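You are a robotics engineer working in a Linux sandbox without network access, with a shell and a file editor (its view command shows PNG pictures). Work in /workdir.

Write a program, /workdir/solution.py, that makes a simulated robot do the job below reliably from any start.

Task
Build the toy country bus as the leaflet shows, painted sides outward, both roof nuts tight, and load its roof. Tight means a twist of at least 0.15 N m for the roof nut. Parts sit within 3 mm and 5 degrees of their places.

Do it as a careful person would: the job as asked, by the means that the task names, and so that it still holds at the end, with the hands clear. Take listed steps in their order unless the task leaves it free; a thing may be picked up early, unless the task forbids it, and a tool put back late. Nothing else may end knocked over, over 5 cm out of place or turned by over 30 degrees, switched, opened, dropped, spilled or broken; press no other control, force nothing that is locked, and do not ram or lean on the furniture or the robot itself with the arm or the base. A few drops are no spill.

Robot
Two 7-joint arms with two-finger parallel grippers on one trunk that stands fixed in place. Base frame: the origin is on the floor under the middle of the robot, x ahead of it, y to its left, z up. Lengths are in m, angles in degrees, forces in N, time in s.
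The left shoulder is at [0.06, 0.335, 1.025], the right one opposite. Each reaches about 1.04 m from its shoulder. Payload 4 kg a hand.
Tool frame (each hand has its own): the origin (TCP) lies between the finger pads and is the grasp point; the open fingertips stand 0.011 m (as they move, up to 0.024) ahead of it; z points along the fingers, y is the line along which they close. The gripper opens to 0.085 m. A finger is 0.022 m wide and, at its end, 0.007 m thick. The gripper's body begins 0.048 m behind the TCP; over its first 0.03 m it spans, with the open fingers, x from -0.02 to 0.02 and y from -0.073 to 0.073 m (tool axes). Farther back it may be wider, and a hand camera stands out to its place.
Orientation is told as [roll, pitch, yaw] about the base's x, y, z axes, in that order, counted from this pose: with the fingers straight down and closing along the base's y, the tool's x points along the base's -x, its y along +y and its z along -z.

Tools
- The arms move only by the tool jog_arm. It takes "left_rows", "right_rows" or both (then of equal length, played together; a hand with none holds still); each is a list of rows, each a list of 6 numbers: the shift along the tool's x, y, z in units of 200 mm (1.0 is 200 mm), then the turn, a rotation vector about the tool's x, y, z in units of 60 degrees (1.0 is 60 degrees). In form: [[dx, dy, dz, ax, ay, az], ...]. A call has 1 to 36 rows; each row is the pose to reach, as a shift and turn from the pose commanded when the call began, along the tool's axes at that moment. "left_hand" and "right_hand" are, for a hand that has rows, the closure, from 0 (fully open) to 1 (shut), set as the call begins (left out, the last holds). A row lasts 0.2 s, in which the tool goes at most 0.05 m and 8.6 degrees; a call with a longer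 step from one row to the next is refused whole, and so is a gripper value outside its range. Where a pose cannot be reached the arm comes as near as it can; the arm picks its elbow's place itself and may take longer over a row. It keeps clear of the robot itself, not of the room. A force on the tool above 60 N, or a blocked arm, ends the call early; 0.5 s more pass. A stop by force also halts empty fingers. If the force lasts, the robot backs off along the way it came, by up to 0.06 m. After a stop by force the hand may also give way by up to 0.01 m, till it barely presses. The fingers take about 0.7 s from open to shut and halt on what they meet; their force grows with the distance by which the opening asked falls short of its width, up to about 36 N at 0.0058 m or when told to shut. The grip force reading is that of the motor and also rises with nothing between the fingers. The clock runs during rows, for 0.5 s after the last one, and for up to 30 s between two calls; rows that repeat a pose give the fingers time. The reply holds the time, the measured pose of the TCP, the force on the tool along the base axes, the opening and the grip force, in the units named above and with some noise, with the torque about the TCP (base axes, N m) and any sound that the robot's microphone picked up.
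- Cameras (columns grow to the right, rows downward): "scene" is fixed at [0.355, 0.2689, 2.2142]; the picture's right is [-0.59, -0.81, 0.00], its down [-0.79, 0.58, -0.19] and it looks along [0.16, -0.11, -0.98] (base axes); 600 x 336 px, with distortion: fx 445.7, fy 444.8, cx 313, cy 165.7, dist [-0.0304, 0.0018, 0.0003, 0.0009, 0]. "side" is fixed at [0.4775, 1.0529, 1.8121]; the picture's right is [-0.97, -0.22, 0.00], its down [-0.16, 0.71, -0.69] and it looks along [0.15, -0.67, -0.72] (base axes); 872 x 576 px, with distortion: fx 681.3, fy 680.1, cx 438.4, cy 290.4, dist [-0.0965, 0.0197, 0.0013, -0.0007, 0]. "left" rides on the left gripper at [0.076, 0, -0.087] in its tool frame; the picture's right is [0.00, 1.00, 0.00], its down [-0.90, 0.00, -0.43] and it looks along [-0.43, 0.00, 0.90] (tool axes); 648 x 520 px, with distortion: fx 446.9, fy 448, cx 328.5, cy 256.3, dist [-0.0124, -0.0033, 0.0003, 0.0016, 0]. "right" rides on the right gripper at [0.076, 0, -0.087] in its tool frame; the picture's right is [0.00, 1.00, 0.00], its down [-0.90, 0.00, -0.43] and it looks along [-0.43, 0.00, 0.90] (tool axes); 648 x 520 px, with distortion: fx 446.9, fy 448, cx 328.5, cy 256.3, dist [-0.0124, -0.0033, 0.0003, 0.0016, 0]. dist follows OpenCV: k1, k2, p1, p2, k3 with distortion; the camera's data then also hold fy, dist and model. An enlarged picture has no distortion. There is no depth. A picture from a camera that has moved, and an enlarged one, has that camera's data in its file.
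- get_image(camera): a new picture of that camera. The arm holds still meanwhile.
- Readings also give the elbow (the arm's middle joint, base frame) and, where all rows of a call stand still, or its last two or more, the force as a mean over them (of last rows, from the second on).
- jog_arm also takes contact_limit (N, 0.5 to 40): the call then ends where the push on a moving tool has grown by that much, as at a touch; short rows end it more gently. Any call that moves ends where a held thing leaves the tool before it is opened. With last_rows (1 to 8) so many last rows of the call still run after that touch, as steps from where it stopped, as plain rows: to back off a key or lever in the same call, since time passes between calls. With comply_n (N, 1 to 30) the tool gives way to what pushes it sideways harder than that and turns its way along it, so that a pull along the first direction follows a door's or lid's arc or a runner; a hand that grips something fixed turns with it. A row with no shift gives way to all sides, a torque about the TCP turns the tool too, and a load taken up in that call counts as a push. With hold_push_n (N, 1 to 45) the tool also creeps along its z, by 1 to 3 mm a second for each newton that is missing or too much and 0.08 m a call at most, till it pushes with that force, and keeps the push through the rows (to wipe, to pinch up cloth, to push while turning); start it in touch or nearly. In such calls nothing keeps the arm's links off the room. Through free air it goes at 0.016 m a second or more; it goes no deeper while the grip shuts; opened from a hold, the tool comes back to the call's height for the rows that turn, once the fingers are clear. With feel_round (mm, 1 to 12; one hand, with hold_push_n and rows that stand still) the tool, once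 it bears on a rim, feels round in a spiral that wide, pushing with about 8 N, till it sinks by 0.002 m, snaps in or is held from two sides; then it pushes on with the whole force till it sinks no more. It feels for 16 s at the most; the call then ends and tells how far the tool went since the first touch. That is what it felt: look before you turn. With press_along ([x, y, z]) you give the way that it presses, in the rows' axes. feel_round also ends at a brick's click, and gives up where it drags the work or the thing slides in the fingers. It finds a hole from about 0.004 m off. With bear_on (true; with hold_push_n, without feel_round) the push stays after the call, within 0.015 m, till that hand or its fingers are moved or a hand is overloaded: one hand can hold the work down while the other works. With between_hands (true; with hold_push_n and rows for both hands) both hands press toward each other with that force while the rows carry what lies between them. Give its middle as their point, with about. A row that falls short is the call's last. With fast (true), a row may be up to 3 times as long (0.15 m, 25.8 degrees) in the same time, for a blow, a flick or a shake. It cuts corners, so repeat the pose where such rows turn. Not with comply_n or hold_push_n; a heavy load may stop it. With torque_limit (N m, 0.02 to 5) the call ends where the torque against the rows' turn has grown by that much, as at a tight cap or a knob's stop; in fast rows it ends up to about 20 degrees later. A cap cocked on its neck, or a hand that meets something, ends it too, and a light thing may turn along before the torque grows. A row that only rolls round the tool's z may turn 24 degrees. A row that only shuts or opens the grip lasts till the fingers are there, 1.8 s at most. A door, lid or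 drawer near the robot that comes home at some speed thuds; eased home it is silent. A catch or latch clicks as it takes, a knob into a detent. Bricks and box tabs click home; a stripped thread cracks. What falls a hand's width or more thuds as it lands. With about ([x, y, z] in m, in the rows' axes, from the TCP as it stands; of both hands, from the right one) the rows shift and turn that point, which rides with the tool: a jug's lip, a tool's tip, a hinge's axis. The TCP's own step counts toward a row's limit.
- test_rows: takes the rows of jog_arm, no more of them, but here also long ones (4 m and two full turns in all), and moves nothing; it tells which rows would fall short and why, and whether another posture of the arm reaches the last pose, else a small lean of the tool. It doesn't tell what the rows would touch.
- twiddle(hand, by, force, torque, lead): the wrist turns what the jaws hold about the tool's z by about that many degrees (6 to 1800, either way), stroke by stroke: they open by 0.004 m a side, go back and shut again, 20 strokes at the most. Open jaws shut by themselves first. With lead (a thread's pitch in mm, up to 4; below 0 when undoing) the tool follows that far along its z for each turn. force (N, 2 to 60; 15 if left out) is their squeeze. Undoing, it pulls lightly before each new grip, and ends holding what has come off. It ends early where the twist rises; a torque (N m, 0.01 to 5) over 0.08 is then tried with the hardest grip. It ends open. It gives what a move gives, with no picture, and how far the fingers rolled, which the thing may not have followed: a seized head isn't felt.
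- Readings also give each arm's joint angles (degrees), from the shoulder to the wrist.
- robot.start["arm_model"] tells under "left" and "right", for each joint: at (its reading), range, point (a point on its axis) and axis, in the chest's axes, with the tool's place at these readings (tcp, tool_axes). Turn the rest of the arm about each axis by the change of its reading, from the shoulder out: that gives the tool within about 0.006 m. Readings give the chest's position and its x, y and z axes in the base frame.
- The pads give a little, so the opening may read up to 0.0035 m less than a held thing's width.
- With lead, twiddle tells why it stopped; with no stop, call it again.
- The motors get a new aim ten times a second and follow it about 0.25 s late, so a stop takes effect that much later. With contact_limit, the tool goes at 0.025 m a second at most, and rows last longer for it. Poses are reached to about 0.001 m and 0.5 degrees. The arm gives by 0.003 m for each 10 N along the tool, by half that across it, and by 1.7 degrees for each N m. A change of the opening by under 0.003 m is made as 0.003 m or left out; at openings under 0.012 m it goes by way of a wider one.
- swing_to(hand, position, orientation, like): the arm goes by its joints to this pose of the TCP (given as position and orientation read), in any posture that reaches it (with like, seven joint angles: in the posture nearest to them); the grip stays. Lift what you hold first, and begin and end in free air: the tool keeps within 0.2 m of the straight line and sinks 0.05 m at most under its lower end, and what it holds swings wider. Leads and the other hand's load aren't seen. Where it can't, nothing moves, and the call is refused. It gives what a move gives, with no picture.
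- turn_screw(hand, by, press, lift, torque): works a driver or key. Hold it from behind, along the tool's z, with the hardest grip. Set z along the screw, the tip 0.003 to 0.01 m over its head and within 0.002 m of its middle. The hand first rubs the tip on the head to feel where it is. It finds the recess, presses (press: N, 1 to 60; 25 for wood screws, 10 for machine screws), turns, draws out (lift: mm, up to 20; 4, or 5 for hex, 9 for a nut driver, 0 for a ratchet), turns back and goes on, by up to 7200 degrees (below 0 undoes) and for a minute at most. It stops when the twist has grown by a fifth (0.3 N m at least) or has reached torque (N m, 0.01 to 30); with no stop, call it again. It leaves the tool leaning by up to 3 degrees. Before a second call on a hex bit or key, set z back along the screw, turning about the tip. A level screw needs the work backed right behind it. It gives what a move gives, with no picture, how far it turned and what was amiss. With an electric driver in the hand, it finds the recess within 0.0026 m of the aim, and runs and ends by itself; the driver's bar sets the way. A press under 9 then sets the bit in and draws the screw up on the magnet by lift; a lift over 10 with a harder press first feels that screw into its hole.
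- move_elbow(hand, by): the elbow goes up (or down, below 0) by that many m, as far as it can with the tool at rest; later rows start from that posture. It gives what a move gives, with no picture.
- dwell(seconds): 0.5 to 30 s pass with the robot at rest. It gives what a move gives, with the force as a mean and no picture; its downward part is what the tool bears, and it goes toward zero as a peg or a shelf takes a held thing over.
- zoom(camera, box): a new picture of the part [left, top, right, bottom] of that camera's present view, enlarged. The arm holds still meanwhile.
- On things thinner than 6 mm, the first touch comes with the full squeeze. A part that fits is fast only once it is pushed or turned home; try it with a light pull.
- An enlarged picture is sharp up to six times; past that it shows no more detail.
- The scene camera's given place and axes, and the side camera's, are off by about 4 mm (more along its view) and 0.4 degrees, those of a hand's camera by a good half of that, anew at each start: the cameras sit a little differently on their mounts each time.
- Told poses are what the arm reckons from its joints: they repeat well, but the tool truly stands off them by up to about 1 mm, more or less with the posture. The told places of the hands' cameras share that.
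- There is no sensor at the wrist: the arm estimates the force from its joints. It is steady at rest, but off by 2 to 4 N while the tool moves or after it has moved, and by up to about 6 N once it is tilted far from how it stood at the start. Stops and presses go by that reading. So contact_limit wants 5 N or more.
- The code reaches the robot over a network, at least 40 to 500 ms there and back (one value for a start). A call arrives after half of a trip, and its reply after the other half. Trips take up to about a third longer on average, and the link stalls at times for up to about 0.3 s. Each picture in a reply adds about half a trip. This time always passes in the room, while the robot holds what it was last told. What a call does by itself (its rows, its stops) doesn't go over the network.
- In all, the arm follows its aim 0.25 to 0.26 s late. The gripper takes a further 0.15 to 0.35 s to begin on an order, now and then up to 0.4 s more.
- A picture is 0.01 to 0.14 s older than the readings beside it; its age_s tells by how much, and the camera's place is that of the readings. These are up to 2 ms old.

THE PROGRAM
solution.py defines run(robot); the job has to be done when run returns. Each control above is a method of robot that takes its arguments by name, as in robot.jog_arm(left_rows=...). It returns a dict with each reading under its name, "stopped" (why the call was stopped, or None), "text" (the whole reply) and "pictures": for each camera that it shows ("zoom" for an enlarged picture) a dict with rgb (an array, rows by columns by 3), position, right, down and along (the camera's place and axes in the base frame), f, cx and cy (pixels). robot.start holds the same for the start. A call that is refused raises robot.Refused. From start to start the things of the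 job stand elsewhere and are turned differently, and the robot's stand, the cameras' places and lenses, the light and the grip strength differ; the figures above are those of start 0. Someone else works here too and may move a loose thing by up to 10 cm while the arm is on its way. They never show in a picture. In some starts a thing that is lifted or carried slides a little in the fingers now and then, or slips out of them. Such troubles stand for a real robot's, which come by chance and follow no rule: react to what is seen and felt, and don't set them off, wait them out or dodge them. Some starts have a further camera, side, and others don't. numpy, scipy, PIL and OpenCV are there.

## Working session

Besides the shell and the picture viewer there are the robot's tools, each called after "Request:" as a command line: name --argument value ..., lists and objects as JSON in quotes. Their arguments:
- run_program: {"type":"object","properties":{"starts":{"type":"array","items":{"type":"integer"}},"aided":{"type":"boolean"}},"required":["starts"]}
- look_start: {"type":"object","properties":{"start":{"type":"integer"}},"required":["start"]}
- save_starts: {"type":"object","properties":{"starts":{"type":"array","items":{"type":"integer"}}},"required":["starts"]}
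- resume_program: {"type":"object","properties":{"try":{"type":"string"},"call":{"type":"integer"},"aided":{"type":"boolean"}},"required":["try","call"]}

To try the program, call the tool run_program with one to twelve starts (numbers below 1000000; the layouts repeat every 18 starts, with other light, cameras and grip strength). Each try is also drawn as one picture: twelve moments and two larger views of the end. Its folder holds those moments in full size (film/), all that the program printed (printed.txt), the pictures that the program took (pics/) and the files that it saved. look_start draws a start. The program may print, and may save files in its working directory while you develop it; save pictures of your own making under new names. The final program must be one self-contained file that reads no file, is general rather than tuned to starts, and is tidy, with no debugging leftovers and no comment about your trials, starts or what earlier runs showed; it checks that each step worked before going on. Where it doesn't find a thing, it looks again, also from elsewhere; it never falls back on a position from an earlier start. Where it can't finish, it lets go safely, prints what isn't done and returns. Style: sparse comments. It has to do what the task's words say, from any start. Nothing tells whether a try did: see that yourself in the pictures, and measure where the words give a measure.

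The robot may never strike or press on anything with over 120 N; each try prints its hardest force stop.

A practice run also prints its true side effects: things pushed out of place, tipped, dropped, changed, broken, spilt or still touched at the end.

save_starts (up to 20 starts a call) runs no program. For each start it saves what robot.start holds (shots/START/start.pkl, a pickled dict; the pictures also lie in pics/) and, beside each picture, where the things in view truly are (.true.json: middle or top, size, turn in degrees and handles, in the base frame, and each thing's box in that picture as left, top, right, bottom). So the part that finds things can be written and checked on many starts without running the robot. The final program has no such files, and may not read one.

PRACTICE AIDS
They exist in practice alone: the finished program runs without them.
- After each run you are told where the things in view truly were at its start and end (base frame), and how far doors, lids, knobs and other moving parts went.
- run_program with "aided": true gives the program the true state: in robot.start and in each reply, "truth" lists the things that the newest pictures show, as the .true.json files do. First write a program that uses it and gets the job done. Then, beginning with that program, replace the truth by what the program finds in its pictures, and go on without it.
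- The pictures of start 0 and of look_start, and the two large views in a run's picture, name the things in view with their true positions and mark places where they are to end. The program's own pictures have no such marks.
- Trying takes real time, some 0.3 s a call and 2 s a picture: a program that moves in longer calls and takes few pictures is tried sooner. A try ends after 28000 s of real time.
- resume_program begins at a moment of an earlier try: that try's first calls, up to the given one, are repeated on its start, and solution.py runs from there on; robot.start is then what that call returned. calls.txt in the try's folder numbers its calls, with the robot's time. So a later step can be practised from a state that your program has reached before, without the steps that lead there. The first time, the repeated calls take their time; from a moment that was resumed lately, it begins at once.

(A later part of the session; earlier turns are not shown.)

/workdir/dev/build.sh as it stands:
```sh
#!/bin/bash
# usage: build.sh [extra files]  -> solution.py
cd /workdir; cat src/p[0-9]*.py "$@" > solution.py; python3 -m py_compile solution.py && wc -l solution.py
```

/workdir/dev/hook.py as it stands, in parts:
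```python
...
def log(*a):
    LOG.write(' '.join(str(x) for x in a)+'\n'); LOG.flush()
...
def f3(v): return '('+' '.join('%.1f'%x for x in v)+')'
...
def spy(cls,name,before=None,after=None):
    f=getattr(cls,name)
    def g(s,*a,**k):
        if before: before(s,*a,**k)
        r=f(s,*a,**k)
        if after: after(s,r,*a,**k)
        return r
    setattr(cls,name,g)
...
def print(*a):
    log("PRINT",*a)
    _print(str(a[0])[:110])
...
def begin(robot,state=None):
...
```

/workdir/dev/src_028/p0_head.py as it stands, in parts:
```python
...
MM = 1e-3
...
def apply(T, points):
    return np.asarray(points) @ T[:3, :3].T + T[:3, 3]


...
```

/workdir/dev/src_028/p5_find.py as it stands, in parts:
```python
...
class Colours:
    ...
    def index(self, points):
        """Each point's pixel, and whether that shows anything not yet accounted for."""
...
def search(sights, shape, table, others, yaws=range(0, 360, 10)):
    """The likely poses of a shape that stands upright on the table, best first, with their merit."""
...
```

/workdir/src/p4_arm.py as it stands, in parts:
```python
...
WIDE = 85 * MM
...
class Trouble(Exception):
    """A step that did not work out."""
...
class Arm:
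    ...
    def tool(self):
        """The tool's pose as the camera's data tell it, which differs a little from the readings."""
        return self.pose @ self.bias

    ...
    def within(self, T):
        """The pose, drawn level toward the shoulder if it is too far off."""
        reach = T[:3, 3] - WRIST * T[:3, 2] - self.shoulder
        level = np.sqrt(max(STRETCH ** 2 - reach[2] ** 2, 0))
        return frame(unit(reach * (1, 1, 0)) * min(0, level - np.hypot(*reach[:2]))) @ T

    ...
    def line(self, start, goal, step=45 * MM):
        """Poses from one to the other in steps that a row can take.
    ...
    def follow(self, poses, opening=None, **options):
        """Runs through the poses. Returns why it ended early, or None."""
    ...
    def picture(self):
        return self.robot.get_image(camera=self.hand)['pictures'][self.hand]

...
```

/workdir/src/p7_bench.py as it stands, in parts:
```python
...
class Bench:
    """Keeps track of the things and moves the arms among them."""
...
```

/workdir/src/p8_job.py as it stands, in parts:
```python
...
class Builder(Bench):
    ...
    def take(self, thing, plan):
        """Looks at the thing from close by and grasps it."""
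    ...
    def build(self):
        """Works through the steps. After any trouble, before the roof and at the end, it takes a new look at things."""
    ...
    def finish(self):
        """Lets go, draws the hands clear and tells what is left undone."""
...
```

View /workdir/runs/034_start333/film.png

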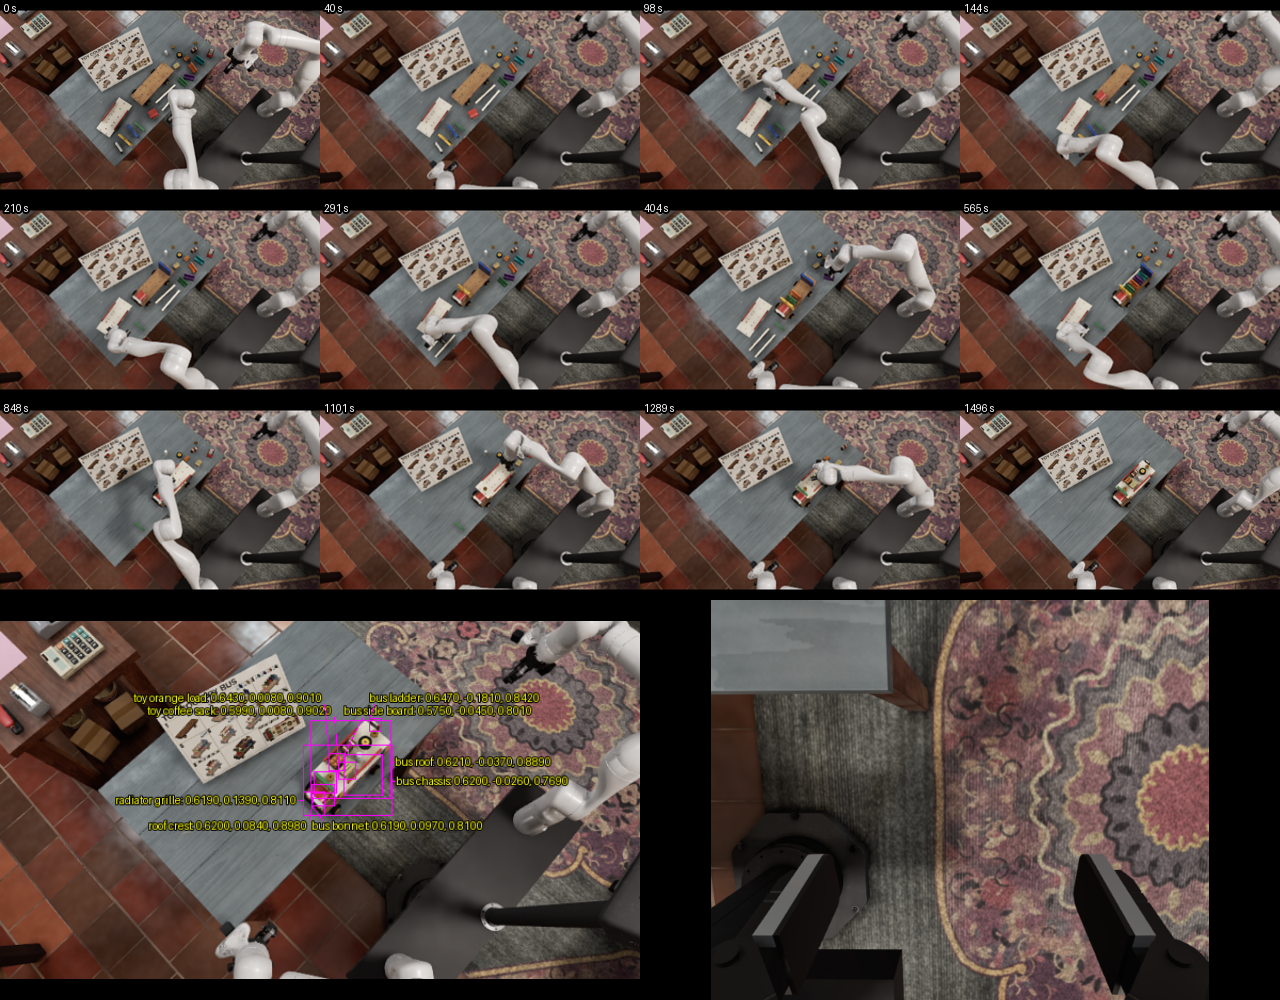

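```bash
cd /workdir/dev; for f in e9 e10 e11 e12; do echo "## $f"; cat $f.py | cut -c1-200; done; grep -c " J " ../runs/034_*/log.txt; grep -h " J " ../runs/034_*/log.txt | head -12; grep -h "out of reach" ../runs/034_*/log.txt | cut -c1-200 | head
```

```text
## e9
def txt(rep): log('      ',' / '.join(l for l in rep['text'].split('\n') if not l.startswith(('chest','left_elbow','right_elbow','left_joint','right_joint')))[:900])
def screw_on(self,arm,base,place):
    thing=arm.held
    goal = base.pose @ place @ inv(arm.grip)
    self.travel(arm, raised(goal, 12*MM))
    self.line_up(arm,base,place,11*MM)
    dump(self,'nut lined up')
    log('grip',f3(arm.grip[:3,3]/MM))
    goal=base.pose@place
    arm.glide(raised(goal,2*MM)@inv(arm.grip),step=2*MM,contact_limit=6)
    v=arm.look(); self.confirm_held(arm,v); self.confirm(base,v); misfit(thing.shape,thing.pose,base.pose@place)
    dump(self,'nut touched')
    for k in range(3):
        rep=self.robot.twiddle(hand=arm.hand,by=360,force=15,torque=0.2,lead=1.5); txt(rep); arm.note(rep); arm.aim=arm.pose
        v=arm.look(); self.confirm(base,v)
        T,q=self.refit(thing.shape,raised(base.pose@place,4*MM),v,np.r_[.3*MM,.3*MM,3*MM,np.radians([.1,.1,10])],spread(3,5),[thing]); misfit(thing.shape,T,base.pose@place)
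    raise SystemExit
Builder.screw_on=screw_on
## e10
def txt(rep,h='right'): log('      t',rep['t'],' / '.join(l.replace(h+'_','') for l in rep['text'].split('\n') if l.startswith((h+'_pos',h+'_ori',h+'_mom',h+'_gripper_w')) or not l.startswith(('chest'
def run(robot):
    b=begin(robot,'/workdir/runs/014_start4/state_362.pkl'); arm=b.arms[1]; thing=arm.held; base=b.roof; arm.held=None
    place=upright(ROOF_HOLES[0]*MM,0,ROOF_TOP*MM,0)
    def see():
        v=arm.look(); b.confirm(base,v)
        T,q=b.refit(thing.shape,raised(base.pose@place,2*MM),v,np.r_[.3*MM,.3*MM,3*MM,np.radians([.1,.1,10])],spread(.3,.1),[thing]); misfit(thing.shape,T,base.pose@place)
        log('bus yaw',yaw_of(base.pose))
    def roll(deg,step,lead=0,**k):
        n=int(np.ceil(abs(deg)/step)); rows=[[0,0,lead*deg*(i+1)/n/360/200,0,0,deg*(i+1)/n/60] for i in range(n)]
        rep=b.robot.jog_arm(right_rows=rows,**k); txt(rep); arm.note(rep); arm.aim=arm.pose; return rep
    def jaw(c): rep=b.robot.jog_arm(right_rows=[[0]*6],right_hand=c); arm.note(rep); txt(rep)
    log('roll',arm.roll)
    jaw(0.6); roll(-165,24); 
    for k in range(4):
        jaw(0.75); roll(170,24,1.0,torque_limit=0.15); jaw(0.6); roll(-170,24)
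    see()
    for k in range(5):
        rep=b.robot.twiddle(hand=arm.hand,by=1800,force=15,torque=0.25,lead=1.0); txt(rep); arm.note(rep); arm.aim=arm.pose; see()
        if rep['stopped'] or 'twist' in rep['text'] or 'torque' in rep['text']: break
    log('roll',arm.roll)
    rep=b.robot.twiddle(hand=arm.hand,by=90,force=15,torque=0.25,lead=1.0); txt(rep); arm.note(rep); arm.aim=arm.pose; see()
    jaw(1)
    for k in range(6):
        roll(2,2); txt(b.robot.dwell(seconds=0.5))
    jaw(0.6); see()
## e11
def run(robot):
    b=begin(robot); b.survey()
    left=robot.start['left_position']; rng=np.random.default_rng(int(abs(left[0]*1e4+left[1]*1e5)))
    sets=[['board','tailboard','crest','green seat','nut','bonnet','suitcase','churn'],['windscreen','ladder','grille','wheel','sack','oranges','purple seat','board']]
    kinds=sets[int(left[0]*1e2)%2] if not KINDS else KINDS
    for kind in kinds:
        t=next(t for t in b.things if t.kind==kind); dump(b,'TEST '+kind)
        try:
            for stances in itertools.islice(b.spots(t,t.shape.rests[:1],(),0.08),8):
                plan=b.plan(t,stances)
                if plan: break
            b.take(t,plan); arm=plan.arm
            g=plan.goal@plan.grasp; axis=plan.goal[:3,1 if kind!='board' else 0]
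            if kind in('green seat','bonnet','grille','oranges'): axis=plan.goal[:3,rng.integers(2)]
            opts=[frame(g[:3,3])@twist(np.r_[0,0,0,s*np.radians(58)*axis])@frame(axes=g[:3,:3]) for s in (1,-1)]
            g=max(opts,key=lambda T:arm.slack(raised(T,0.05)))
            g=raised(g,b.headroom(arm,b.relief(),g,WIDE,grade=2)+8*MM)
            b.travel(arm,g); arm.jaws(WIDE); log('DROPPED',kind)
        except Trouble as e: print('setup '+str(e))
        b.focus=t
        for k in range(4):
            try:
                b.empty_hands(); b.review(b.focus)
                if not t.stands or t.pose[2,2]<0.99: b.restand(t)
                print(f'OK {kind} {f3(t.middle/MM)} {yaw_of(t.pose):.0f}'); break
            except Trouble as e: print('Trouble '+str(e))
            except Exception: log(traceback.format_exc()); print('CRASH'); break
    dump(b,'end'); b.finish()
KINDS=None
## e12
def run(robot):
    b=begin(robot); b.survey()
    for kind in ('crest','board'):
        t=next(t for t in b.things if t.kind==kind); dump(b,'TEST '+kind); b.focus=t
        m=frame(t.shape.middle); t.pose=t.pose@m@turn('y' if kind=='board' else 'x',180)@inv(m)
        for k in range(5):
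            try:
                if k: b.empty_hands(); b.review(b.focus)
                if not t.stands or t.pose[2,2]<0.99: b.restand(t)
                print(f'OK {kind} {f3(t.middle/MM)} {yaw_of(t.pose):.0f}'); break
            except Trouble as e: print('Trouble '+str(e))
            except Exception: log(traceback.format_exc()); print('CRASH'); break
    dump(b,'end'); b.finish()
../runs/034_start330/log.txt:30
../runs/034_start331/log.txt:42
../runs/034_start332/log.txt:26
../runs/034_start333/log.txt:22
../runs/034_start334/log.txt:26
../runs/034_start335/log.txt:28
     #2 J left [110, 35, 86, 125, 21, 16, -133] elbow [-0.01, 0.09, 1.37] [0.49, 0.15, 1.02] [50, 23, -92]
     #11 J right [-39, 20, -59, 118, -42, 16, 149] elbow [0.16, -0.42, 1.42] [0.52, -0.11, 1.03] [46, 12, -50]
     #47 J left [-27, 46, -42, 94, 9, 21, 107] elbow [0.32, 0.47, 1.32] [0.68, 0.22, 0.89] [-35, 12, 64]
     #80 J left [-37, 46, -46, 97, 7, 23, 115] elbow [0.29, 0.52, 1.32] [0.66, 0.28, 0.89] [-35, 12, 63]
     #82 J left [-2, 29, 4, 110, -22, 17, 29] elbow [0.27, 0.34, 1.39] [0.6, 0.36, 0.88] [0, 25, 176]
     #83 J left [-3, 30, 4, 110, -22, 16, 29] elbow [0.27, 0.34, 1.39] [0.6, 0.36, 0.87] [0, 25, 176]
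     #85 J left [-2, 29, 4, 110, -21, 17, 29] elbow [0.26, 0.34, 1.39] [0.6, 0.36, 0.87] [0, 25, 176]
     #86 J left [-1, 31, 5, 107, -20, 19, 28] elbow [0.28, 0.34, 1.39] [0.62, 0.36, 0.87] [0, 25, 175]
     #87 J left [-2, 32, 4, 108, -21, 17, 29] elbow [0.29, 0.34, 1.38] [0.62, 0.36, 0.86] [0, 25, 175]
     #88 J left [-5, 35, 1, 109, -22, 12, 31] elbow [0.3, 0.36, 1.37] [0.62, 0.36, 0.84] [0, 25, 175]
     #89 J left [-5, 35, 0, 109, -22, 12, 31] elbow [0.3, 0.36, 1.37] [0.62, 0.36, 0.84] [0, 25, 175]
     #197 J left [-6, 37, -21, 92, -13, 29, 128] elbow [0.31, 0.36, 1.36] [0.65, 0.15, 0.91] [-30, 5, 52]
```

```bash
cd /workdir/dev; cat > e16.py <<'EOF'

RATE=0.28
def run(robot):
    b=begin(robot); left=robot.start['left_position']
    rng=np.random.default_rng(int(abs(left[0]*1e4+left[1]*1e5+robot.start['pictures']['scene']['rgb'].sum())))
    todo={}
    def armed(s,r,t,p):
        todo.clear()
        if not t.base and rng.random()<RATE and len(t.__dict__.setdefault('drops',[]))<1: todo.update(leg=int(rng.random()<0.65),share=rng.uniform(0.05,0.95),thing=t)
    spy(Builder,'take',after=armed)
    move=Bench.move
    def dropping(s,arm,goal,opening=None,**o):
        if arm.held and todo.get('thing') is arm.held:
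            d=(goal-arm.tool)[:3,3]; leg=int(np.hypot(*d[:2])>0.02)
            if leg>=todo['leg'] and np.linalg.norm(d)>0.02:
                poses=[arm.within(T) for T in arm.line(arm.aim,goal@inv(arm.bias))]
                k=max(1,int(todo['share']*len(poses))); t=todo.pop('thing'); t.drops.append(1)
                if arm.follow(poses[:k]) is None:
                    log(f'DROP {t.kind} leg{leg} at',f3(apply(arm.tool@arm.grip,t.shape.middle)/MM),'bus',f3(s.chassis.pose[:3,3]/MM))
                    arm.follow((poses[k:]+[poses[-1]])[:2],min(WIDE,arm.span+6*MM))
                raise Trouble(f'injected drop of the {t.kind}')
        return move(s,arm,goal,opening,**o)
    Bench.move=dropping
    try: b.build()
    except (Trouble,SystemExit) as e: print('END '+repr(e))
    except Exception: log(traceback.format_exc()); print('CRASH')
    b.finish()
EOF
./build.sh dev/hook.py dev/e16.py
```

```text
2074 solution.py
```

Request:
run_program --starts '[402,405,408,411]' --aided true

```text
start 402: the program ran to its end; ended at 1477 s after 444 calls; force stops 0; side effects: none; picture: runs/035_start402/film.png
truly, at the start (base frame, m): bus chassis middle [0.74, 0.067, 0.769], turned -86.0 degrees; radiator grille middle [0.604, 0.551, 0.761], turned -75.0 degrees; bus bonnet middle [0.585, 0.221, 0.76], turned -92.0 degrees; windscreen frame middle [0.618, 0.41, 0.792], turned -103.0 degrees; bus tailboard middle [0.622, 0.357, 0.792], turned -95.0 degrees; green bus seat middle [0.603, -0.082, 0.765], turned -96.0 degrees; orange bus seat middle [0.592, -0.223, 0.765], turned -62.0 degrees; purple bus seat middle [0.627, -0.159, 0.765], turned -100.0 degrees; teal bus seat middle [0.582, -0.299, 0.765], turned -86.0 degrees; bus side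 board middle [0.559, 0.076, 0.751], turned -81.0 degrees; bus side board middle [0.632, 0.061, 0.751], turned -90.0 degrees; bus roof middle [0.773, 0.447, 0.751], turned -95.0 degrees; roof crest middle [0.639, 0.295, 0.751], turned -116.0 degrees; bus ladder middle [0.712, -0.406, 0.792], turned -95.0 degrees; toy coffee sack middle [0.707, -0.146, 0.755], turned -90.0 degrees; toy orange load middle [0.705, -0.244, 0.754], turned -86.0 degrees
truly, at the end (base frame, m): bus chassis middle [0.73, 0.083, 0.769], turned -87.0 degrees; radiator grille middle [0.721, 0.248, 0.811], turned -87.0 degrees; bus bonnet middle [0.723, 0.206, 0.81], turned -88.0 degrees; windscreen frame middle [0.567, 0.568, 0.75], turned 107.0 degrees; bus tailboard middle [0.615, 0.323, 0.766], turned -112.0 degrees; green bus seat middle [0.603, -0.082, 0.765], turned -96.0 degrees; orange bus seat middle [0.592, -0.223, 0.765], turned -62.0 degrees; purple bus seat middle [0.627, -0.159, 0.765], turned -100.0 degrees; teal bus seat middle [0.582, -0.299, 0.765], turned -86.0 degrees; bus side board middle [0.559, 0.076, 0.751], turned -81.0 degrees; bus side board middle [0.632, 0.061, 0.751], turned -90.0 degrees; bus roof middle [0.773, 0.447, 0.751], turned -95.0 degrees; roof crest middle [0.636, 0.292, 0.751], turned -116.0 degrees; bus ladder middle [0.712, -0.406, 0.792], turned -95.0 degrees; toy coffee sack middle [0.707, -0.146, 0.755], turned -90.0 degrees; toy orange load middle [0.705, -0.244, 0.754], turned -86.0 degrees
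Trouble: injected drop of the grille.
Trouble: the left arm was stopped: stopped in row 10 (left hand): the held thing left the tool; the commanded 
Trouble: injected drop of the windscreen.
Trouble: the tailboard stands on its head.
Trouble: the hand has no room to move the tailboard.
Trouble: the hand has no room to move the tailboard.
Trouble: the fingers missed the tailboard.
Trouble: the hand has no room to move the tailboard.
Trouble: the hand has no room to move the tailboard.
Trouble: the hand has no room to move the tailboard.
Trouble: the hand has no room to move the tailboard.
Trouble: the hand has no room to move the tailboard.
Trouble: the hand has no room to move the tailboard.
Not done. Still to be fitted: tailboard, windscreen, green seat, orange seat, purple seat, teal seat, board, b

start 405: the program ran to its end; ended at 2598 s after 1163 calls; force stops 0; side effects: none; picture: runs/035_start405/film.png
truly, at the start (base frame, m): bus chassis middle [0.736, 0.064, 0.769], turned -86.0 degrees; radiator grille middle [0.59, 0.526, 0.761], turned -98.0 degrees; bus bonnet middle [0.587, 0.212, 0.76], turned -107.0 degrees; windscreen frame middle [0.588, 0.459, 0.792], turned -86.0 degrees; bus tailboard middle [0.592, 0.388, 0.792], turned -96.0 degrees; green bus seat middle [0.599, -0.091, 0.765], turned -91.0 degrees; orange bus seat middle [0.619, -0.219, 0.765], turned -105.0 degrees; purple bus seat middle [0.589, -0.149, 0.765], turned -60.0 degrees; teal bus seat middle [0.625, -0.298, 0.765], turned -85.0 degrees; bus side board middle [0.566, 0.061, 0.751], turned -86.0 degrees; bus side board middle [0.625, 0.052, 0.751], turned -92.0 degrees; bus roof middle [0.763, 0.409, 0.751], turned -79.0 degrees; roof crest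 middle [0.591, 0.336, 0.751], turned -87.0 degrees; bus ladder middle [0.598, -0.386, 0.792], turned -69.0 degrees; toy coffee sack middle [0.716, -0.153, 0.755], turned -98.0 degrees; toy orange load middle [0.703, -0.249, 0.754], turned -93.0 degrees
truly, at the end (base frame, m): bus chassis middle [0.616, -0.027, 0.769], turned -90.0 degrees; radiator grille middle [0.616, 0.138, 0.811], turned -90.0 degrees; bus bonnet middle [0.616, 0.096, 0.81], turned -91.0 degrees; windscreen frame middle [0.615, 0.057, 0.842], turned -89.0 degrees; bus tailboard middle [0.618, -0.149, 0.842], turned -90.0 degrees; green bus seat middle [0.616, 0.019, 0.815], turned -89.0 degrees; orange bus seat middle [0.616, -0.023, 0.815], turned -90.0 degrees; purple bus seat middle [0.617, -0.065, 0.815], turned -90.0 degrees; teal bus seat middle [0.617, -0.106, 0.815], turned -90.0 degrees; bus side board middle [0.572, -0.045, 0.801], turned -90.0 degrees; bus side board middle [0.661, -0.045, 0.801], turned 90.0 degrees; bus roof middle [0.617, -0.038, 0.889], turned -89.0 degrees; roof crest middle [0.615, 0.084, 0.898], turned -89.0 degrees; bus ladder middle [0.643, -0.182, 0.842], turned 91.0 degrees; toy coffee sack middle [0.594, 0.008, 0.902], turned -89.0 degrees; toy orange load middle [0.638, 0.009, 0.901], turned -89.0 degrees
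Trouble: injected drop of the orange seat.
Trouble: injected drop of the teal seat.
Trouble: injected drop of the board.
Trouble: injected drop of the roof.
Trouble: injected drop of the nut.
Trouble: the ladder is not where it was.
Trouble: injected drop of the suitcase.
Trouble: injected drop of the oranges.
Trouble: the oranges is not where it was.
The bus is built and loaded.

start 408: the program ran to its end; ended at 242 s after 112 calls; force stops 0; side effects: bus back on the floor; picture: runs/035_start408/film.png
truly, at the start (base frame, m): bus chassis middle [0.744, 0.073, 0.769], turned -89.0 degrees; radiator grille middle [0.591, 0.492, 0.761], turned -67.0 degrees; bus bonnet middle [0.592, 0.236, 0.76], turned -72.0 degrees; windscreen frame middle [0.589, 0.412, 0.792], turned -85.0 degrees; bus tailboard middle [0.625, 0.36, 0.792], turned -107.0 degrees; green bus seat middle [0.592, -0.079, 0.765], turned -118.0 degrees; orange bus seat middle [0.602, -0.225, 0.765], turned -91.0 degrees; purple bus seat middle [0.607, -0.158, 0.765], turned -107.0 degrees; teal bus seat middle [0.592, -0.293, 0.765], turned -64.0 degrees; bus side board middle [0.576, 0.085, 0.751], turned -79.0 degrees; bus side board middle [0.637, 0.061, 0.751], turned -96.0 degrees; bus roof middle [0.763, 0.455, 0.751], turned -87.0 degrees; roof crest middle [0.589, 0.306, 0.751], turned -89.0 degrees; bus ladder middle [0.583, -0.376, 0.792], turned -83.0 degrees; toy coffee sack middle [0.694, -0.139, 0.755], turned -77.0 degrees; toy orange load middle [0.704, -0.224, 0.754], turned -116.0 degrees
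truly, at the end (base frame, m): bus chassis middle [0.733, 0.129, 0.769], turned -84.0 degrees; radiator grille middle [0.716, 0.293, 0.811], turned -84.0 degrees; bus bonnet middle [0.721, 0.251, 0.81], turned -84.0 degrees; windscreen frame middle [0.589, 0.412, 0.792], turned -85.0 degrees; bus tailboard middle [0.303, 0.184, 0.008], turned -130.0 degrees; green bus seat middle [0.592, -0.079, 0.765], turned -118.0 degrees; orange bus seat middle [0.602, -0.225, 0.765], turned -91.0 degrees; purple bus seat middle [0.607, -0.158, 0.765], turned -107.0 degrees; teal bus seat middle [0.592, -0.293, 0.765], turned -64.0 degrees; bus side board middle [0.588, 0.04, 0.751], turned -92.0 degrees; bus side board middle [0.637, 0.061, 0.751], turned -96.0 degrees; bus roof middle [0.763, 0.455, 0.751], turned -87.0 degrees; roof crest middle [0.589, 0.306, 0.751], turned -89.0 degrees; bus ladder middle [0.583, -0.376, 0.792], turned -83.0 degrees; toy coffee sack middle [0.694, -0.139, 0.755], turned -77.0 degrees; toy orange load middle [0.704, -0.224, 0.754], turned -116.0 degrees
Trouble: injected drop of the tailboard.
CRASH
Not done. Still to be fitted: tailboard, windscreen, green seat, orange seat, purple seat, teal seat, board, b

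start 411: the program ran to its end; ended at 1216 s after 481 calls; force stops 0; side effects: bus back on the floor; picture: runs/035_start411/film.png
truly, at the start (base frame, m): bus chassis middle [0.78, 0.058, 0.769], turned -87.0 degrees; radiator grille middle [0.658, 0.57, 0.761], turned -106.0 degrees; bus bonnet middle [0.636, 0.246, 0.76], turned -87.0 degrees; windscreen frame middle [0.613, 0.447, 0.792], turned -111.0 degrees; bus tailboard middle [0.629, 0.386, 0.792], turned -91.0 degrees; green bus seat middle [0.64, -0.085, 0.765], turned -71.0 degrees; orange bus seat middle [0.578, -0.238, 0.765], turned -91.0 degrees; purple bus seat middle [0.586, -0.174, 0.765], turned -109.0 degrees; teal bus seat middle [0.611, -0.299, 0.765], turned -90.0 degrees; bus side board middle [0.562, 0.024, 0.751], turned -95.0 degrees; bus side board middle [0.648, 0.075, 0.751], turned -88.0 degrees; bus roof middle [0.787, 0.436, 0.751], turned -85.0 degrees; roof crest middle [0.594, 0.325, 0.751], turned -105.0 degrees; bus ladder middle [0.666, -0.367, 0.792], turned -87.0 degrees; toy coffee sack middle [0.693, -0.17, 0.755], turned -85.0 degrees; toy orange load middle [0.717, -0.237, 0.754], turned -86.0 degrees
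truly, at the end (base frame, m): bus chassis middle [0.764, 0.096, 0.769], turned -82.0 degrees; radiator grille middle [0.741, 0.258, 0.811], turned -82.0 degrees; bus bonnet middle [0.747, 0.217, 0.81], turned -84.0 degrees; windscreen frame middle [0.624, 0.504, 0.75], turned 79.0 degrees; bus tailboard middle [0.422, 0.059, 0.013], turned 84.0 degrees; green bus seat middle [0.64, -0.085, 0.765], turned -71.0 degrees; orange bus seat middle [0.578, -0.238, 0.765], turned -91.0 degrees; purple bus seat middle [0.586, -0.174, 0.765], turned -109.0 degrees; teal bus seat middle [0.611, -0.299, 0.765], turned -90.0 degrees; bus side board middle [0.562, 0.024, 0.751], turned -95.0 degrees; bus side board middle [0.648, 0.075, 0.751], turned -88.0 degrees; bus roof middle [0.787, 0.436, 0.751], turned -85.0 degrees; roof crest middle [0.59, 0.319, 0.751], turned -107.0 degrees; bus ladder middle [0.666, -0.367, 0.792], turned -87.0 degrees; toy coffee sack middle [0.693, -0.17, 0.755], turned -85.0 degrees; toy orange load middle [0.717, -0.237, 0.754], turned -86.0 degrees
Trouble: injected drop of the bonnet.
Trouble: the left arm was stopped: stopped in row 2 (left hand): the held thing left the tool; the commanded p
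Trouble: the left arm was stopped: stopped in row 3 (left hand): the held thing left the tool; the commanded p
Trouble: the tailboard did not stay as it was laid.
Trouble: injected drop of the tailboard.
Trouble: the tailboard was not found.
Trouble: the tailboard was not found.
Trouble: the tailboard was not found.
Trouble: the tailboard was not found.
CRASH
Not done. Still to be fitted: tailboard, windscreen, green seat, orange seat, purple seat, teal seat, board, b
```

```bash
cd /workdir/dev; for s in 408 411; do echo "--- $s"; grep -A22 "Traceback" ../runs/035_start$s/log.txt | tail -14 | cut -c1-180; grep "DROP\|PRINT\|REFIND\|refound\|free m\|take " ../runs/035_start$s/log.txt | tail -32 | cut -c1-200; done
```

```text
--- 408
  File "solution.py", line 1481, in review
    self.refind(focus, views)
    ~~~~~~~~~~~^^^^^^^^^^^^^^
  File "solution.py", line 1971, in g
    r=f(s,*a,**k)
  File "solution.py", line 1450, in refind
    merit, thing.pose = search_freely(self.sights(close, [thing]), shape, [thing.middle], self.level, others, thing.pose)
                                      ~~~~~~~~~~~^^^^^^^^^^^^^^^^
  File "solution.py", line 1348, in sights
    sights = [Colours(view, self.table) for view in views]
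              ~~~~~~~^^^^^^^^^^^^^^^^^^
  File "solution.py", line 752, in __init__
    mode = max(tones[::20], key=lambda tone: (np.linalg.norm(tones - tone, axis=1) < 0.03).sum())
ValueError: max() iterable argument is empty
 #24 t80 take bonnet m3.9 left w56 o68 at (0.0 0.0 29.5) yaw 197>181 lean (1.5 -4.8) ease 191 46 from (592.3 234.4) to (743.1 194.1)
 #43 t109 take bonnet m3.4 left w56 o68 at (0.0 0.0 31.5) yaw 271>274 lean (-5.0 -0.2) ease 25 55 from (743.2 194.2) to (720.8 254.0)
 #54 t129 take grille m3.6 left w68 o80 at (-7.5 0.0 31.5) yaw 293>276 lean (4.6 2.0) ease 107 53 from (593.4 486.0) to (717.1 286.2)
 #78 t167 take tailboard m3.5 left w16 o28 at (0.0 -5.0 97.5) yaw 163>185 lean (-5.7 -19.2) ease 145 38 from (626.2 358.7) to (744.1 6.6)
DROP tailboard leg1 at (652.2 281.5 899.0) bus (732.8 128.5 790.4)
PRINT Trouble: injected drop of the tailboard.
 #100 REFIND tailboard
  free m1.10 (1212.3 547.4 805.9) (-0.31 -0.94 0.14) 11
PRINT CRASH
PRINT Not done. Still to be fitted: tailboard, windscreen, green seat, orange seat, purple seat, teal seat, board, board, roof, nut, nut, ladder, crest, wheel, churn, suitcase, oranges, sack.
--- 411
  File "solution.py", line 1481, in review
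    self.refind(focus, views)
    ~~~~~~~~~~~^^^^^^^^^^^^^^
  File "solution.py", line 1971, in g
    r=f(s,*a,**k)
  File "solution.py", line 1450, in refind
    merit, thing.pose = search_freely(self.sights(close, [thing]), shape, [thing.middle], self.level, others, thing.pose)
                                      ~~~~~~~~~~~^^^^^^^^^^^^^^^^
  File "solution.py", line 1348, in sights
    sights = [Colours(view, self.table) for view in views]
              ~~~~~~~^^^^^^^^^^^^^^^^^^
  File "solution.py", line 752, in __init__
    mode = max(tones[::20], key=lambda tone: (np.linalg.norm(tones - tone, axis=1) < 0.03).sum())
ValueError: max() iterable argument is empty
 #237 t567 take tailboard m-5.7 left w6 o18 at (-16.4 0.0 114.5) yaw 89>98 lean (9.8 3.8) ease 108 40 from (644.9 402.7) to (640.4 389.4) up (-0.98 -0.07 0.20)>(0.00 0.00 1.00) lean2 (-67.8 -9.2)
 #257 t603 take tailboard m3.3 left w16 o28 at (0.0 -7.5 97.5) yaw 188>188 lean (4.2 -29.7) ease 100 34 from (640.4 389.4) to (779.2 -25.0)
DROP tailboard leg1 at (667.8 307.5 896.9) bus (762.7 96.4 788.9)
PRINT Trouble: injected drop of the tailboard.
 #279 REFIND tailboard
  free m1.29 (753.5 -417.8 791.5) (-0.64 0.01 0.77) 92
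  free m0.99 (766.7 -493.6 809.6) (0.17 0.98 -0.13) 90
  free m1.07 (754.1 199.3 770.7) (1.00 0.09 -0.00) -173
  free m1.07 (751.1 211.3 762.0) (0.97 -0.23 0.06) 43
PRINT Trouble: the tailboard was not found.
 #324 REFIND tailboard
  free m1.37 (748.6 -441.9 799.1) (0.22 0.11 0.97) -79
  free m0.92 (740.1 -509.4 789.6) (-0.29 0.00 -0.96) -109
  free m0.42 (755.2 199.8 769.3) (0.98 0.18 -0.05) 41
PRINT Trouble: the tailboard was not found.
 #360 REFIND tailboard
  free m1.23 (762.9 -456.7 797.8) (0.16 0.98 0.08) 98
  free m0.87 (754.5 -518.3 786.0) (-0.38 0.17 -0.91) -118
  free m1.41 (790.4 42.9 762.1) (0.98 0.08 -0.19) 31
  free m1.12 (862.6 53.2 807.2) (0.29 -0.82 -0.50) 0
PRINT Trouble: the tailboard was not found.
 #406 REFIND tailboard
  free m1.37 (716.4 -454.4 801.5) (-0.16 0.03 0.99) -86
  free m1.06 (696.9 -512.6 801.4) (-0.19 0.89 -0.42) -97
  free m0.94 (1209.4 480.1 803.4) (0.07 -0.57 -0.82) -15
PRINT Trouble: the tailboard was not found.
 #442 REFIND tailboard
  free m1.19 (773.0 -456.8 806.2) (-0.79 0.11 0.61) -89
  free m1.02 (753.0 -525.2 802.2) (-0.65 -0.56 -0.52) -67
  free m1.18 (1204.9 572.6 795.9) (0.20 0.06 0.98) 3
PRINT CRASH
PRINT Not done. Still to be fitted: tailboard, windscreen, green seat, orange seat, purple seat, teal seat, board, board, roof, nut, nut, ladder, crest, wheel, churn, suitcase, oranges, sack.
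```

```bash
cd /workdir/dev; grep "DROP\|PRINT\|REFIND\|refound\|free m\|take \|^==\|mark\|gripped" ../runs/035_start402/log.txt | sed -n '8,75p' | cut -c1-220
```

```text
 #24 t74 take bonnet m4.0 left w56 o68 at (0.0 0.0 32.5) yaw 268>274 lean (0.0 0.1) ease 105 27 from (584.0 221.1) to (732.0 188.4)
   #31 gripped 56.2 (-0.3 0.0 -0.1)(0.0 0.0 0.0)
== #47 t108 cpu79 grille
 #47 t108 take bonnet m3.5 left w56 o68 at (0.0 0.0 32.5) yaw 274>271 lean (-0.0 0.0) ease 26 40 from (732.3 189.0) to (722.7 209.3)
   #54 gripped 56.2 (0.5 0.0 1.3)(0.0 -0.0 0.0)
 #58 t127 take grille m3.6 left w68 o80 at (-7.5 0.0 31.5) yaw 285>273 lean (4.9 1.3) ease 139 44 from (604.4 547.2) to (720.4 241.7)
   #65 gripped 68.0 (0.6 0.0 -0.2)(0.0 -0.1 0.0)
DROP grille leg1 at (647.1 437.6 879.6) bus (728.7 83.3 789.3)
PRINT Trouble: injected drop of the grille.
== #70 t148 cpu82 review grille
 #79 REFIND grille
  free m1.76 (660.6 374.1 760.9) (0.00 0.00 -1.00) 85
  free m1.72 (661.2 374.5 760.9) (0.00 -0.00 -1.00) 85
  free m1.33 (655.8 369.6 781.0) (-0.02 -0.41 0.91) 94
  free m1.69 (661.2 374.2 760.9) (0.00 0.00 -1.00) 85
  refound (661.2 374.2 760.9) (0.00 0.00 -1.00) 85
 #118 REFIND tailboard
  free m1.68 (615.2 326.6 760.7) (-0.94 0.02 -0.34) -115
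  free m2.32 (620.1 336.6 759.2) (-0.93 0.00 -0.37) -112
  refound (620.1 336.6 759.2) (-0.93 0.00 -0.37) -112
== #126 t334 cpu202 grille
 #126 t334 take grille m-9.4 left w10 o22 at (-12.0 55.0 -13.5) yaw 175>123 lean (0.9 10.0) ease 11 90 from (661.7 379.2) to (594.9 543.5) up (0.00 0.00 -1.00)>(0.00 0.95 -0.31) lean2 (-51.7 -33.8)
   #132 gripped 10.1 (0.5 0.0 -0.4)(0.0 -0.0 0.0)
PRINT Trouble: the left arm was stopped: stopped in row 10 (left hand): the held thing left the tool; the commanded pose is now the measured one.
== #136 t377 cpu224 review grille
 #146 REFIND grille
  free m1.86 (685.2 413.9 771.3) (0.25 0.41 -0.88) 66
  free m2.00 (685.6 415.0 772.1) (0.25 0.41 -0.88) 66
  refound (685.6 415.0 772.1) (0.25 0.41 -0.88) 66
== #159 t436 cpu250 grille
 #159 t436 take windscreen m3.1 left w12 o24 at (0.0 0.0 98.5) yaw 167>183 lean (0.0 0.0) ease 144 151 from (617.5 413.2) to (589.6 490.0)
   #167 gripped 11.9 (-0.0 0.0 -0.2)(0.0 0.1 0.0)
DROP windscreen leg1 at (607.7 434.5 857.6) bus (727.9 83.2 789.4)
PRINT Trouble: injected drop of the windscreen.
== #172 t474 cpu267 review windscreen
 #182 REFIND windscreen
  free m2.25 (567.0 566.6 749.9) (1.00 0.00 0.00) -74
  free m2.20 (567.7 567.3 749.9) (1.00 -0.00 0.00) -74
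  refound (567.7 567.3 749.9) (1.00 -0.00 0.00) -74
== #191 t534 cpu298 grille
PRINT Trouble: the tailboard stands on its head.
== #196 t568 cpu316 review grille
 #205 REFIND grille
  free m2.01 (685.5 415.3 772.2) (0.18 0.40 -0.90) 63
  free m2.05 (685.7 415.6 772.5) (0.18 0.40 -0.90) 63
  refound (685.7 415.6 772.5) (0.18 0.40 -0.90) 63
== #214 t617 cpu337 grille
 #214 t617 take grille m-9.4 left w10 o14 at (-12.0 48.9 -2.8) yaw 148>183 lean (-15.7 -48.2) ease 114 153 from (678.7 420.7) to (613.6 457.1) up (0.18 0.40 -0.90)>(0.00 0.00 -1.00) lean2 (1.3 -26.0)
   #221 gripped 9.7 (-0.1 0.0 -0.0)(0.0 -0.0 0.0)
 #230 t665 take grille m-2.3 left w68 o80 at (15.0 0.0 10.5) yaw 93>153 lean (-59.9 -2.7) ease 32 98 from (614.2 458.5) to (630.4 443.6) up (-0.00 0.00 -1.00)>(0.96 0.00 -0.29) lean2 (5.9 11.5)
   #238 gripped 68.0 (-0.6 0.0 -0.5)(0.0 0.3 0.0)
 #247 t688 take grille m-1.9 left w68 o80 at (12.2 0.0 26.3) yaw 333>153 lean (-23.1 -44.6) ease 50 69 from (631.8 443.6) to (609.4 454.4) up (0.96 -0.00 -0.29)>(0.00 0.00 1.00) lean2 (-25.9 -50.6)
   #255 gripped 68.0 (0.3 0.0 0.4)(0.0 0.0 0.0)
 #265 t714 take grille m3.6 left w68 o80 at (-7.5 0.0 31.5) yaw 153>273 lean (-2.3 -4.5) ease 174 43 from (609.8 454.8) to (720.2 241.3)
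   #272 gripped 68.0 (0.6 0.0 -0.0)(0.0 0.1 0.0)
== #288 t746 cpu383 tailboard
PRINT Trouble: the hand has no room to move the tailboard.
== #288 t746 cpu401 review tailboard
 #298 REFIND tailboard
  free m2.31 (620.5 336.0 759.6) (-0.93 0.01 -0.36) -113
  free m2.36 (620.0 337.1 759.6) (-0.93 0.00 -0.37) -112
  refound (620.0 337.1 759.6) (-0.93 0.00 -0.37) -112
== #307 t825 cpu429 tailboard
PRINT Trouble: the hand has no room to move the tailboard.
== #307 t825 cpu446 review tailboard
 #316 REFIND tailboard
  free m2.29 (620.2 336.3 759.1) (-0.93 0.01 -0.36) -113
  free m2.21 (619.9 336.7 760.3) (-0.95 0.01 -0.32) -113
```

View /workdir/runs/035_start402/film.png

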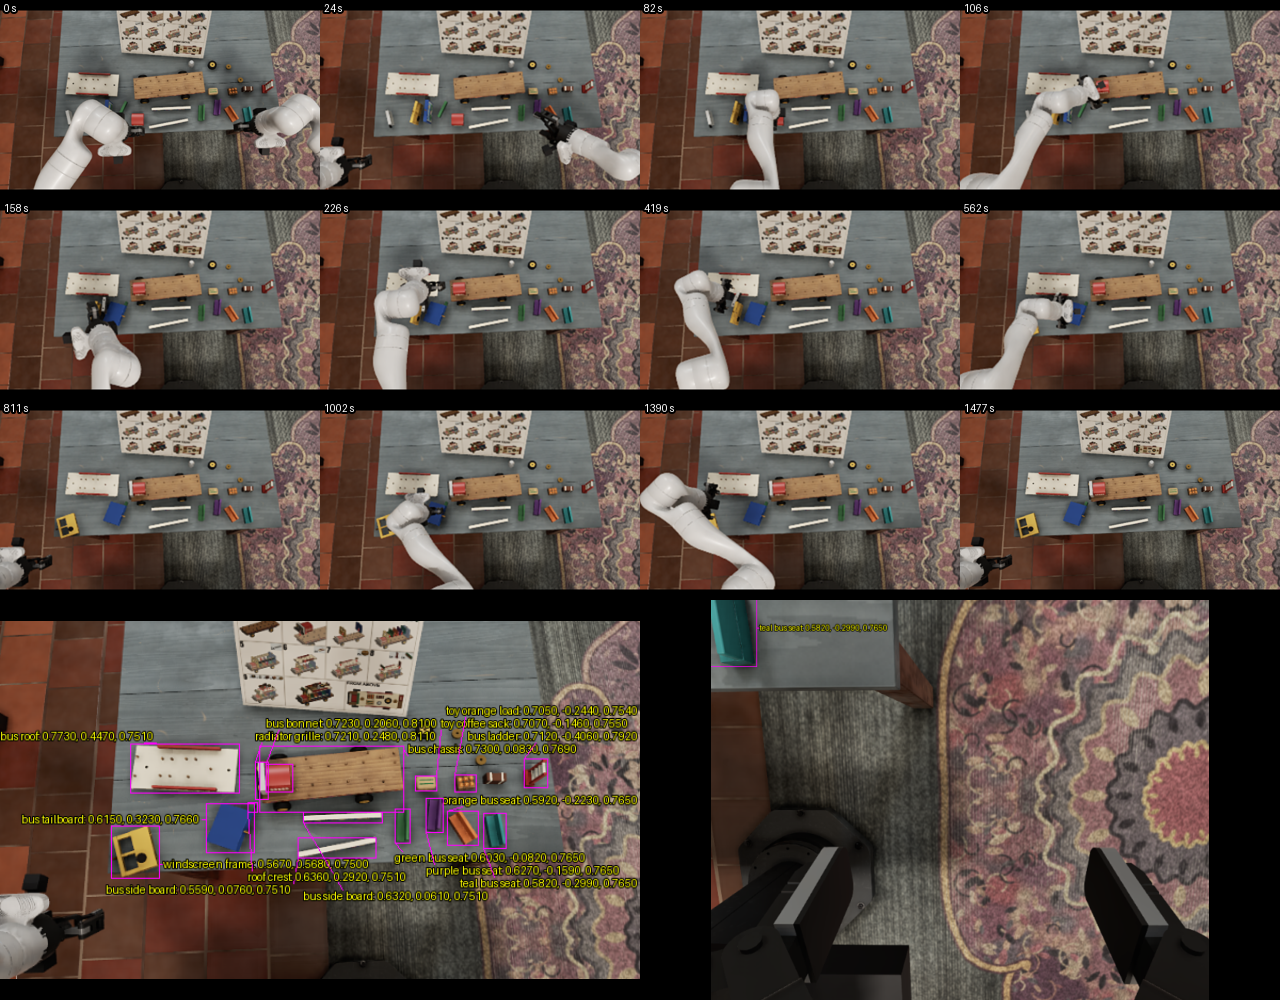

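```bash
cd /workdir/dev; python3 - <<'EOF'
import glob,re,math
rows=[]
for f in sorted(glob.glob('/workdir/runs/0[1-3][0-9]_start*/log.txt')):
    L=open(f).read().split('\n'); take=None; drop=None
    for i,l in enumerate(L):
        m=re.match(r' #(\d+) t\d+ take (.+?) m-?[\d.]+ .* from \(([-\d.]+) ([-\d.]+)\) to \(([-\d.]+) ([-\d.]+)\)',l)
        if m: take=m; drop=None
        if l.startswith('DROP'): drop=l
        if l.startswith('PRINT') and take and ('left the tool' in l or 'injected' in l):
            r=next((x for x in L[i:i+60] if 'refound' in x or 'not found' in x or 'CRASH' in x),'?')
            m=re.search(r'\(([-\d.]+) ([-\d.]+) ([-\d.]+)\) \(\S+ \S+ (\S+)\)',r)
            d=math.hypot(float(m[1])-float(take[3]),float(m[2])-float(take[4])) if m else -1
            print(f.split('/')[-2][:12],'inj' if drop else 'nat',take[2].ljust(11),'moved %4.0f'%d,'z',m and m[3],'up',m and m[4],drop[drop.index('leg'):drop.index('bus')] if drop else '')
EOF
```

```text
013_start2 nat board       moved   14 z 730.4 up 1.0 
013_start7 nat bonnet      moved   24 z 741.5 up 1.0 
013_start7 nat board       moved   -1 z None up None 
014_start0 nat board       moved  701 z 742.6 up 1.0 
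017_start45 nat board       moved  432 z 740.1 up 1.0 
017_start45 nat roof        moved   -1 z None up None 
017_start48 nat board       moved    5 z 740.3 up 1.0 
017_start48 nat roof        moved   51 z 740.2 up 1.0 
019_start1 nat windscreen  moved   73 z 749.3 up -0.00 
020_start104 nat crest       moved  116 z 745.9 up 0.00 
020_start113 nat nut         moved  127 z 752.5 up 0.00 
020_start113 nat nut         moved   43 z 745.9 up 1.00 
020_start113 nat oranges     moved  147 z 755.9 up 0.00 
021_start126 nat suitcase    moved    2 z 757.1 up 1.00 
024_start201 nat windscreen  moved   64 z 749.9 up 0.00 
024_start201 nat windscreen  moved   64 z 749.9 up 0.00 
024_start215 nat teal seat   moved   -1 z None up None 
028_start324 nat tailboard   moved   18 z 791.9 up 1.00 
028_start327 nat teal seat   moved   53 z 748.5 up -0.52 
028_start327 nat teal seat   moved   55 z 764.8 up 1.00 
028_start328 nat board       moved    7 z 746.0 up 0.00 
028_start329 nat windscreen  moved   60 z 750.0 up 0.00 
028_start329 nat roof        moved    3 z 751.3 up 1.00 
028_start329 nat roof        moved   11 z 751.3 up 1.00 
028_start329 nat nut         moved    3 z 746.0 up 1.00 
032_start328 nat board       moved   -1 z None up None 
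033_start328 nat roof        moved   54 z 751.3 up 1.00 
035_start402 inj grille      moved  182 z 760.9 up -1.00 leg1 at (647.1 437.6 879.6) 
035_start402 nat grille      moved   43 z 772.1 up -0.88 
035_start402 inj windscreen  moved  162 z 749.9 up 0.00 leg1 at (607.7 434.5 857.6) 
035_start405 inj orange seat moved   73 z 752.9 up 0.00 leg1 at (624.4 -178.3 932.1) 
035_start405 inj teal seat   moved   70 z 752.9 up 0.00 leg0 at (624.6 -299.8 806.7) 
035_start405 inj board       moved  106 z 759.5 up -0.03 leg0 at (627.8 488.5 867.0) 
035_start405 inj roof        moved   18 z 751.2 up 1.00 leg0 at (762.3 408.3 878.2) 
035_start405 inj nut         moved  304 z 745.9 up 1.00 leg1 at (718.7 -315.0 920.9) 
035_start405 inj suitcase    moved  209 z 905.6 up 0.45 leg1 at (668.2 -177.5 931.6) 
035_start405 inj oranges     moved  470 z 754.0 up -1.00 leg1 at (692.2 -208.2 949.6) 
035_start408 inj tailboard   moved   -1 z None up None leg1 at (652.2 281.5 899.0) 
035_start411 inj bonnet      moved   74 z 760.2 up 1.00 leg1 at (740.4 197.3 831.2) 
035_start411 nat bonnet      moved   33 z 760.2 up 1.00 
035_start411 nat tailboard   moved   44 z 759.3 up 0.22 
035_start411 inj tailboard   moved   -1 z None up None leg1 at (667.8 307.5 896.9) 
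```

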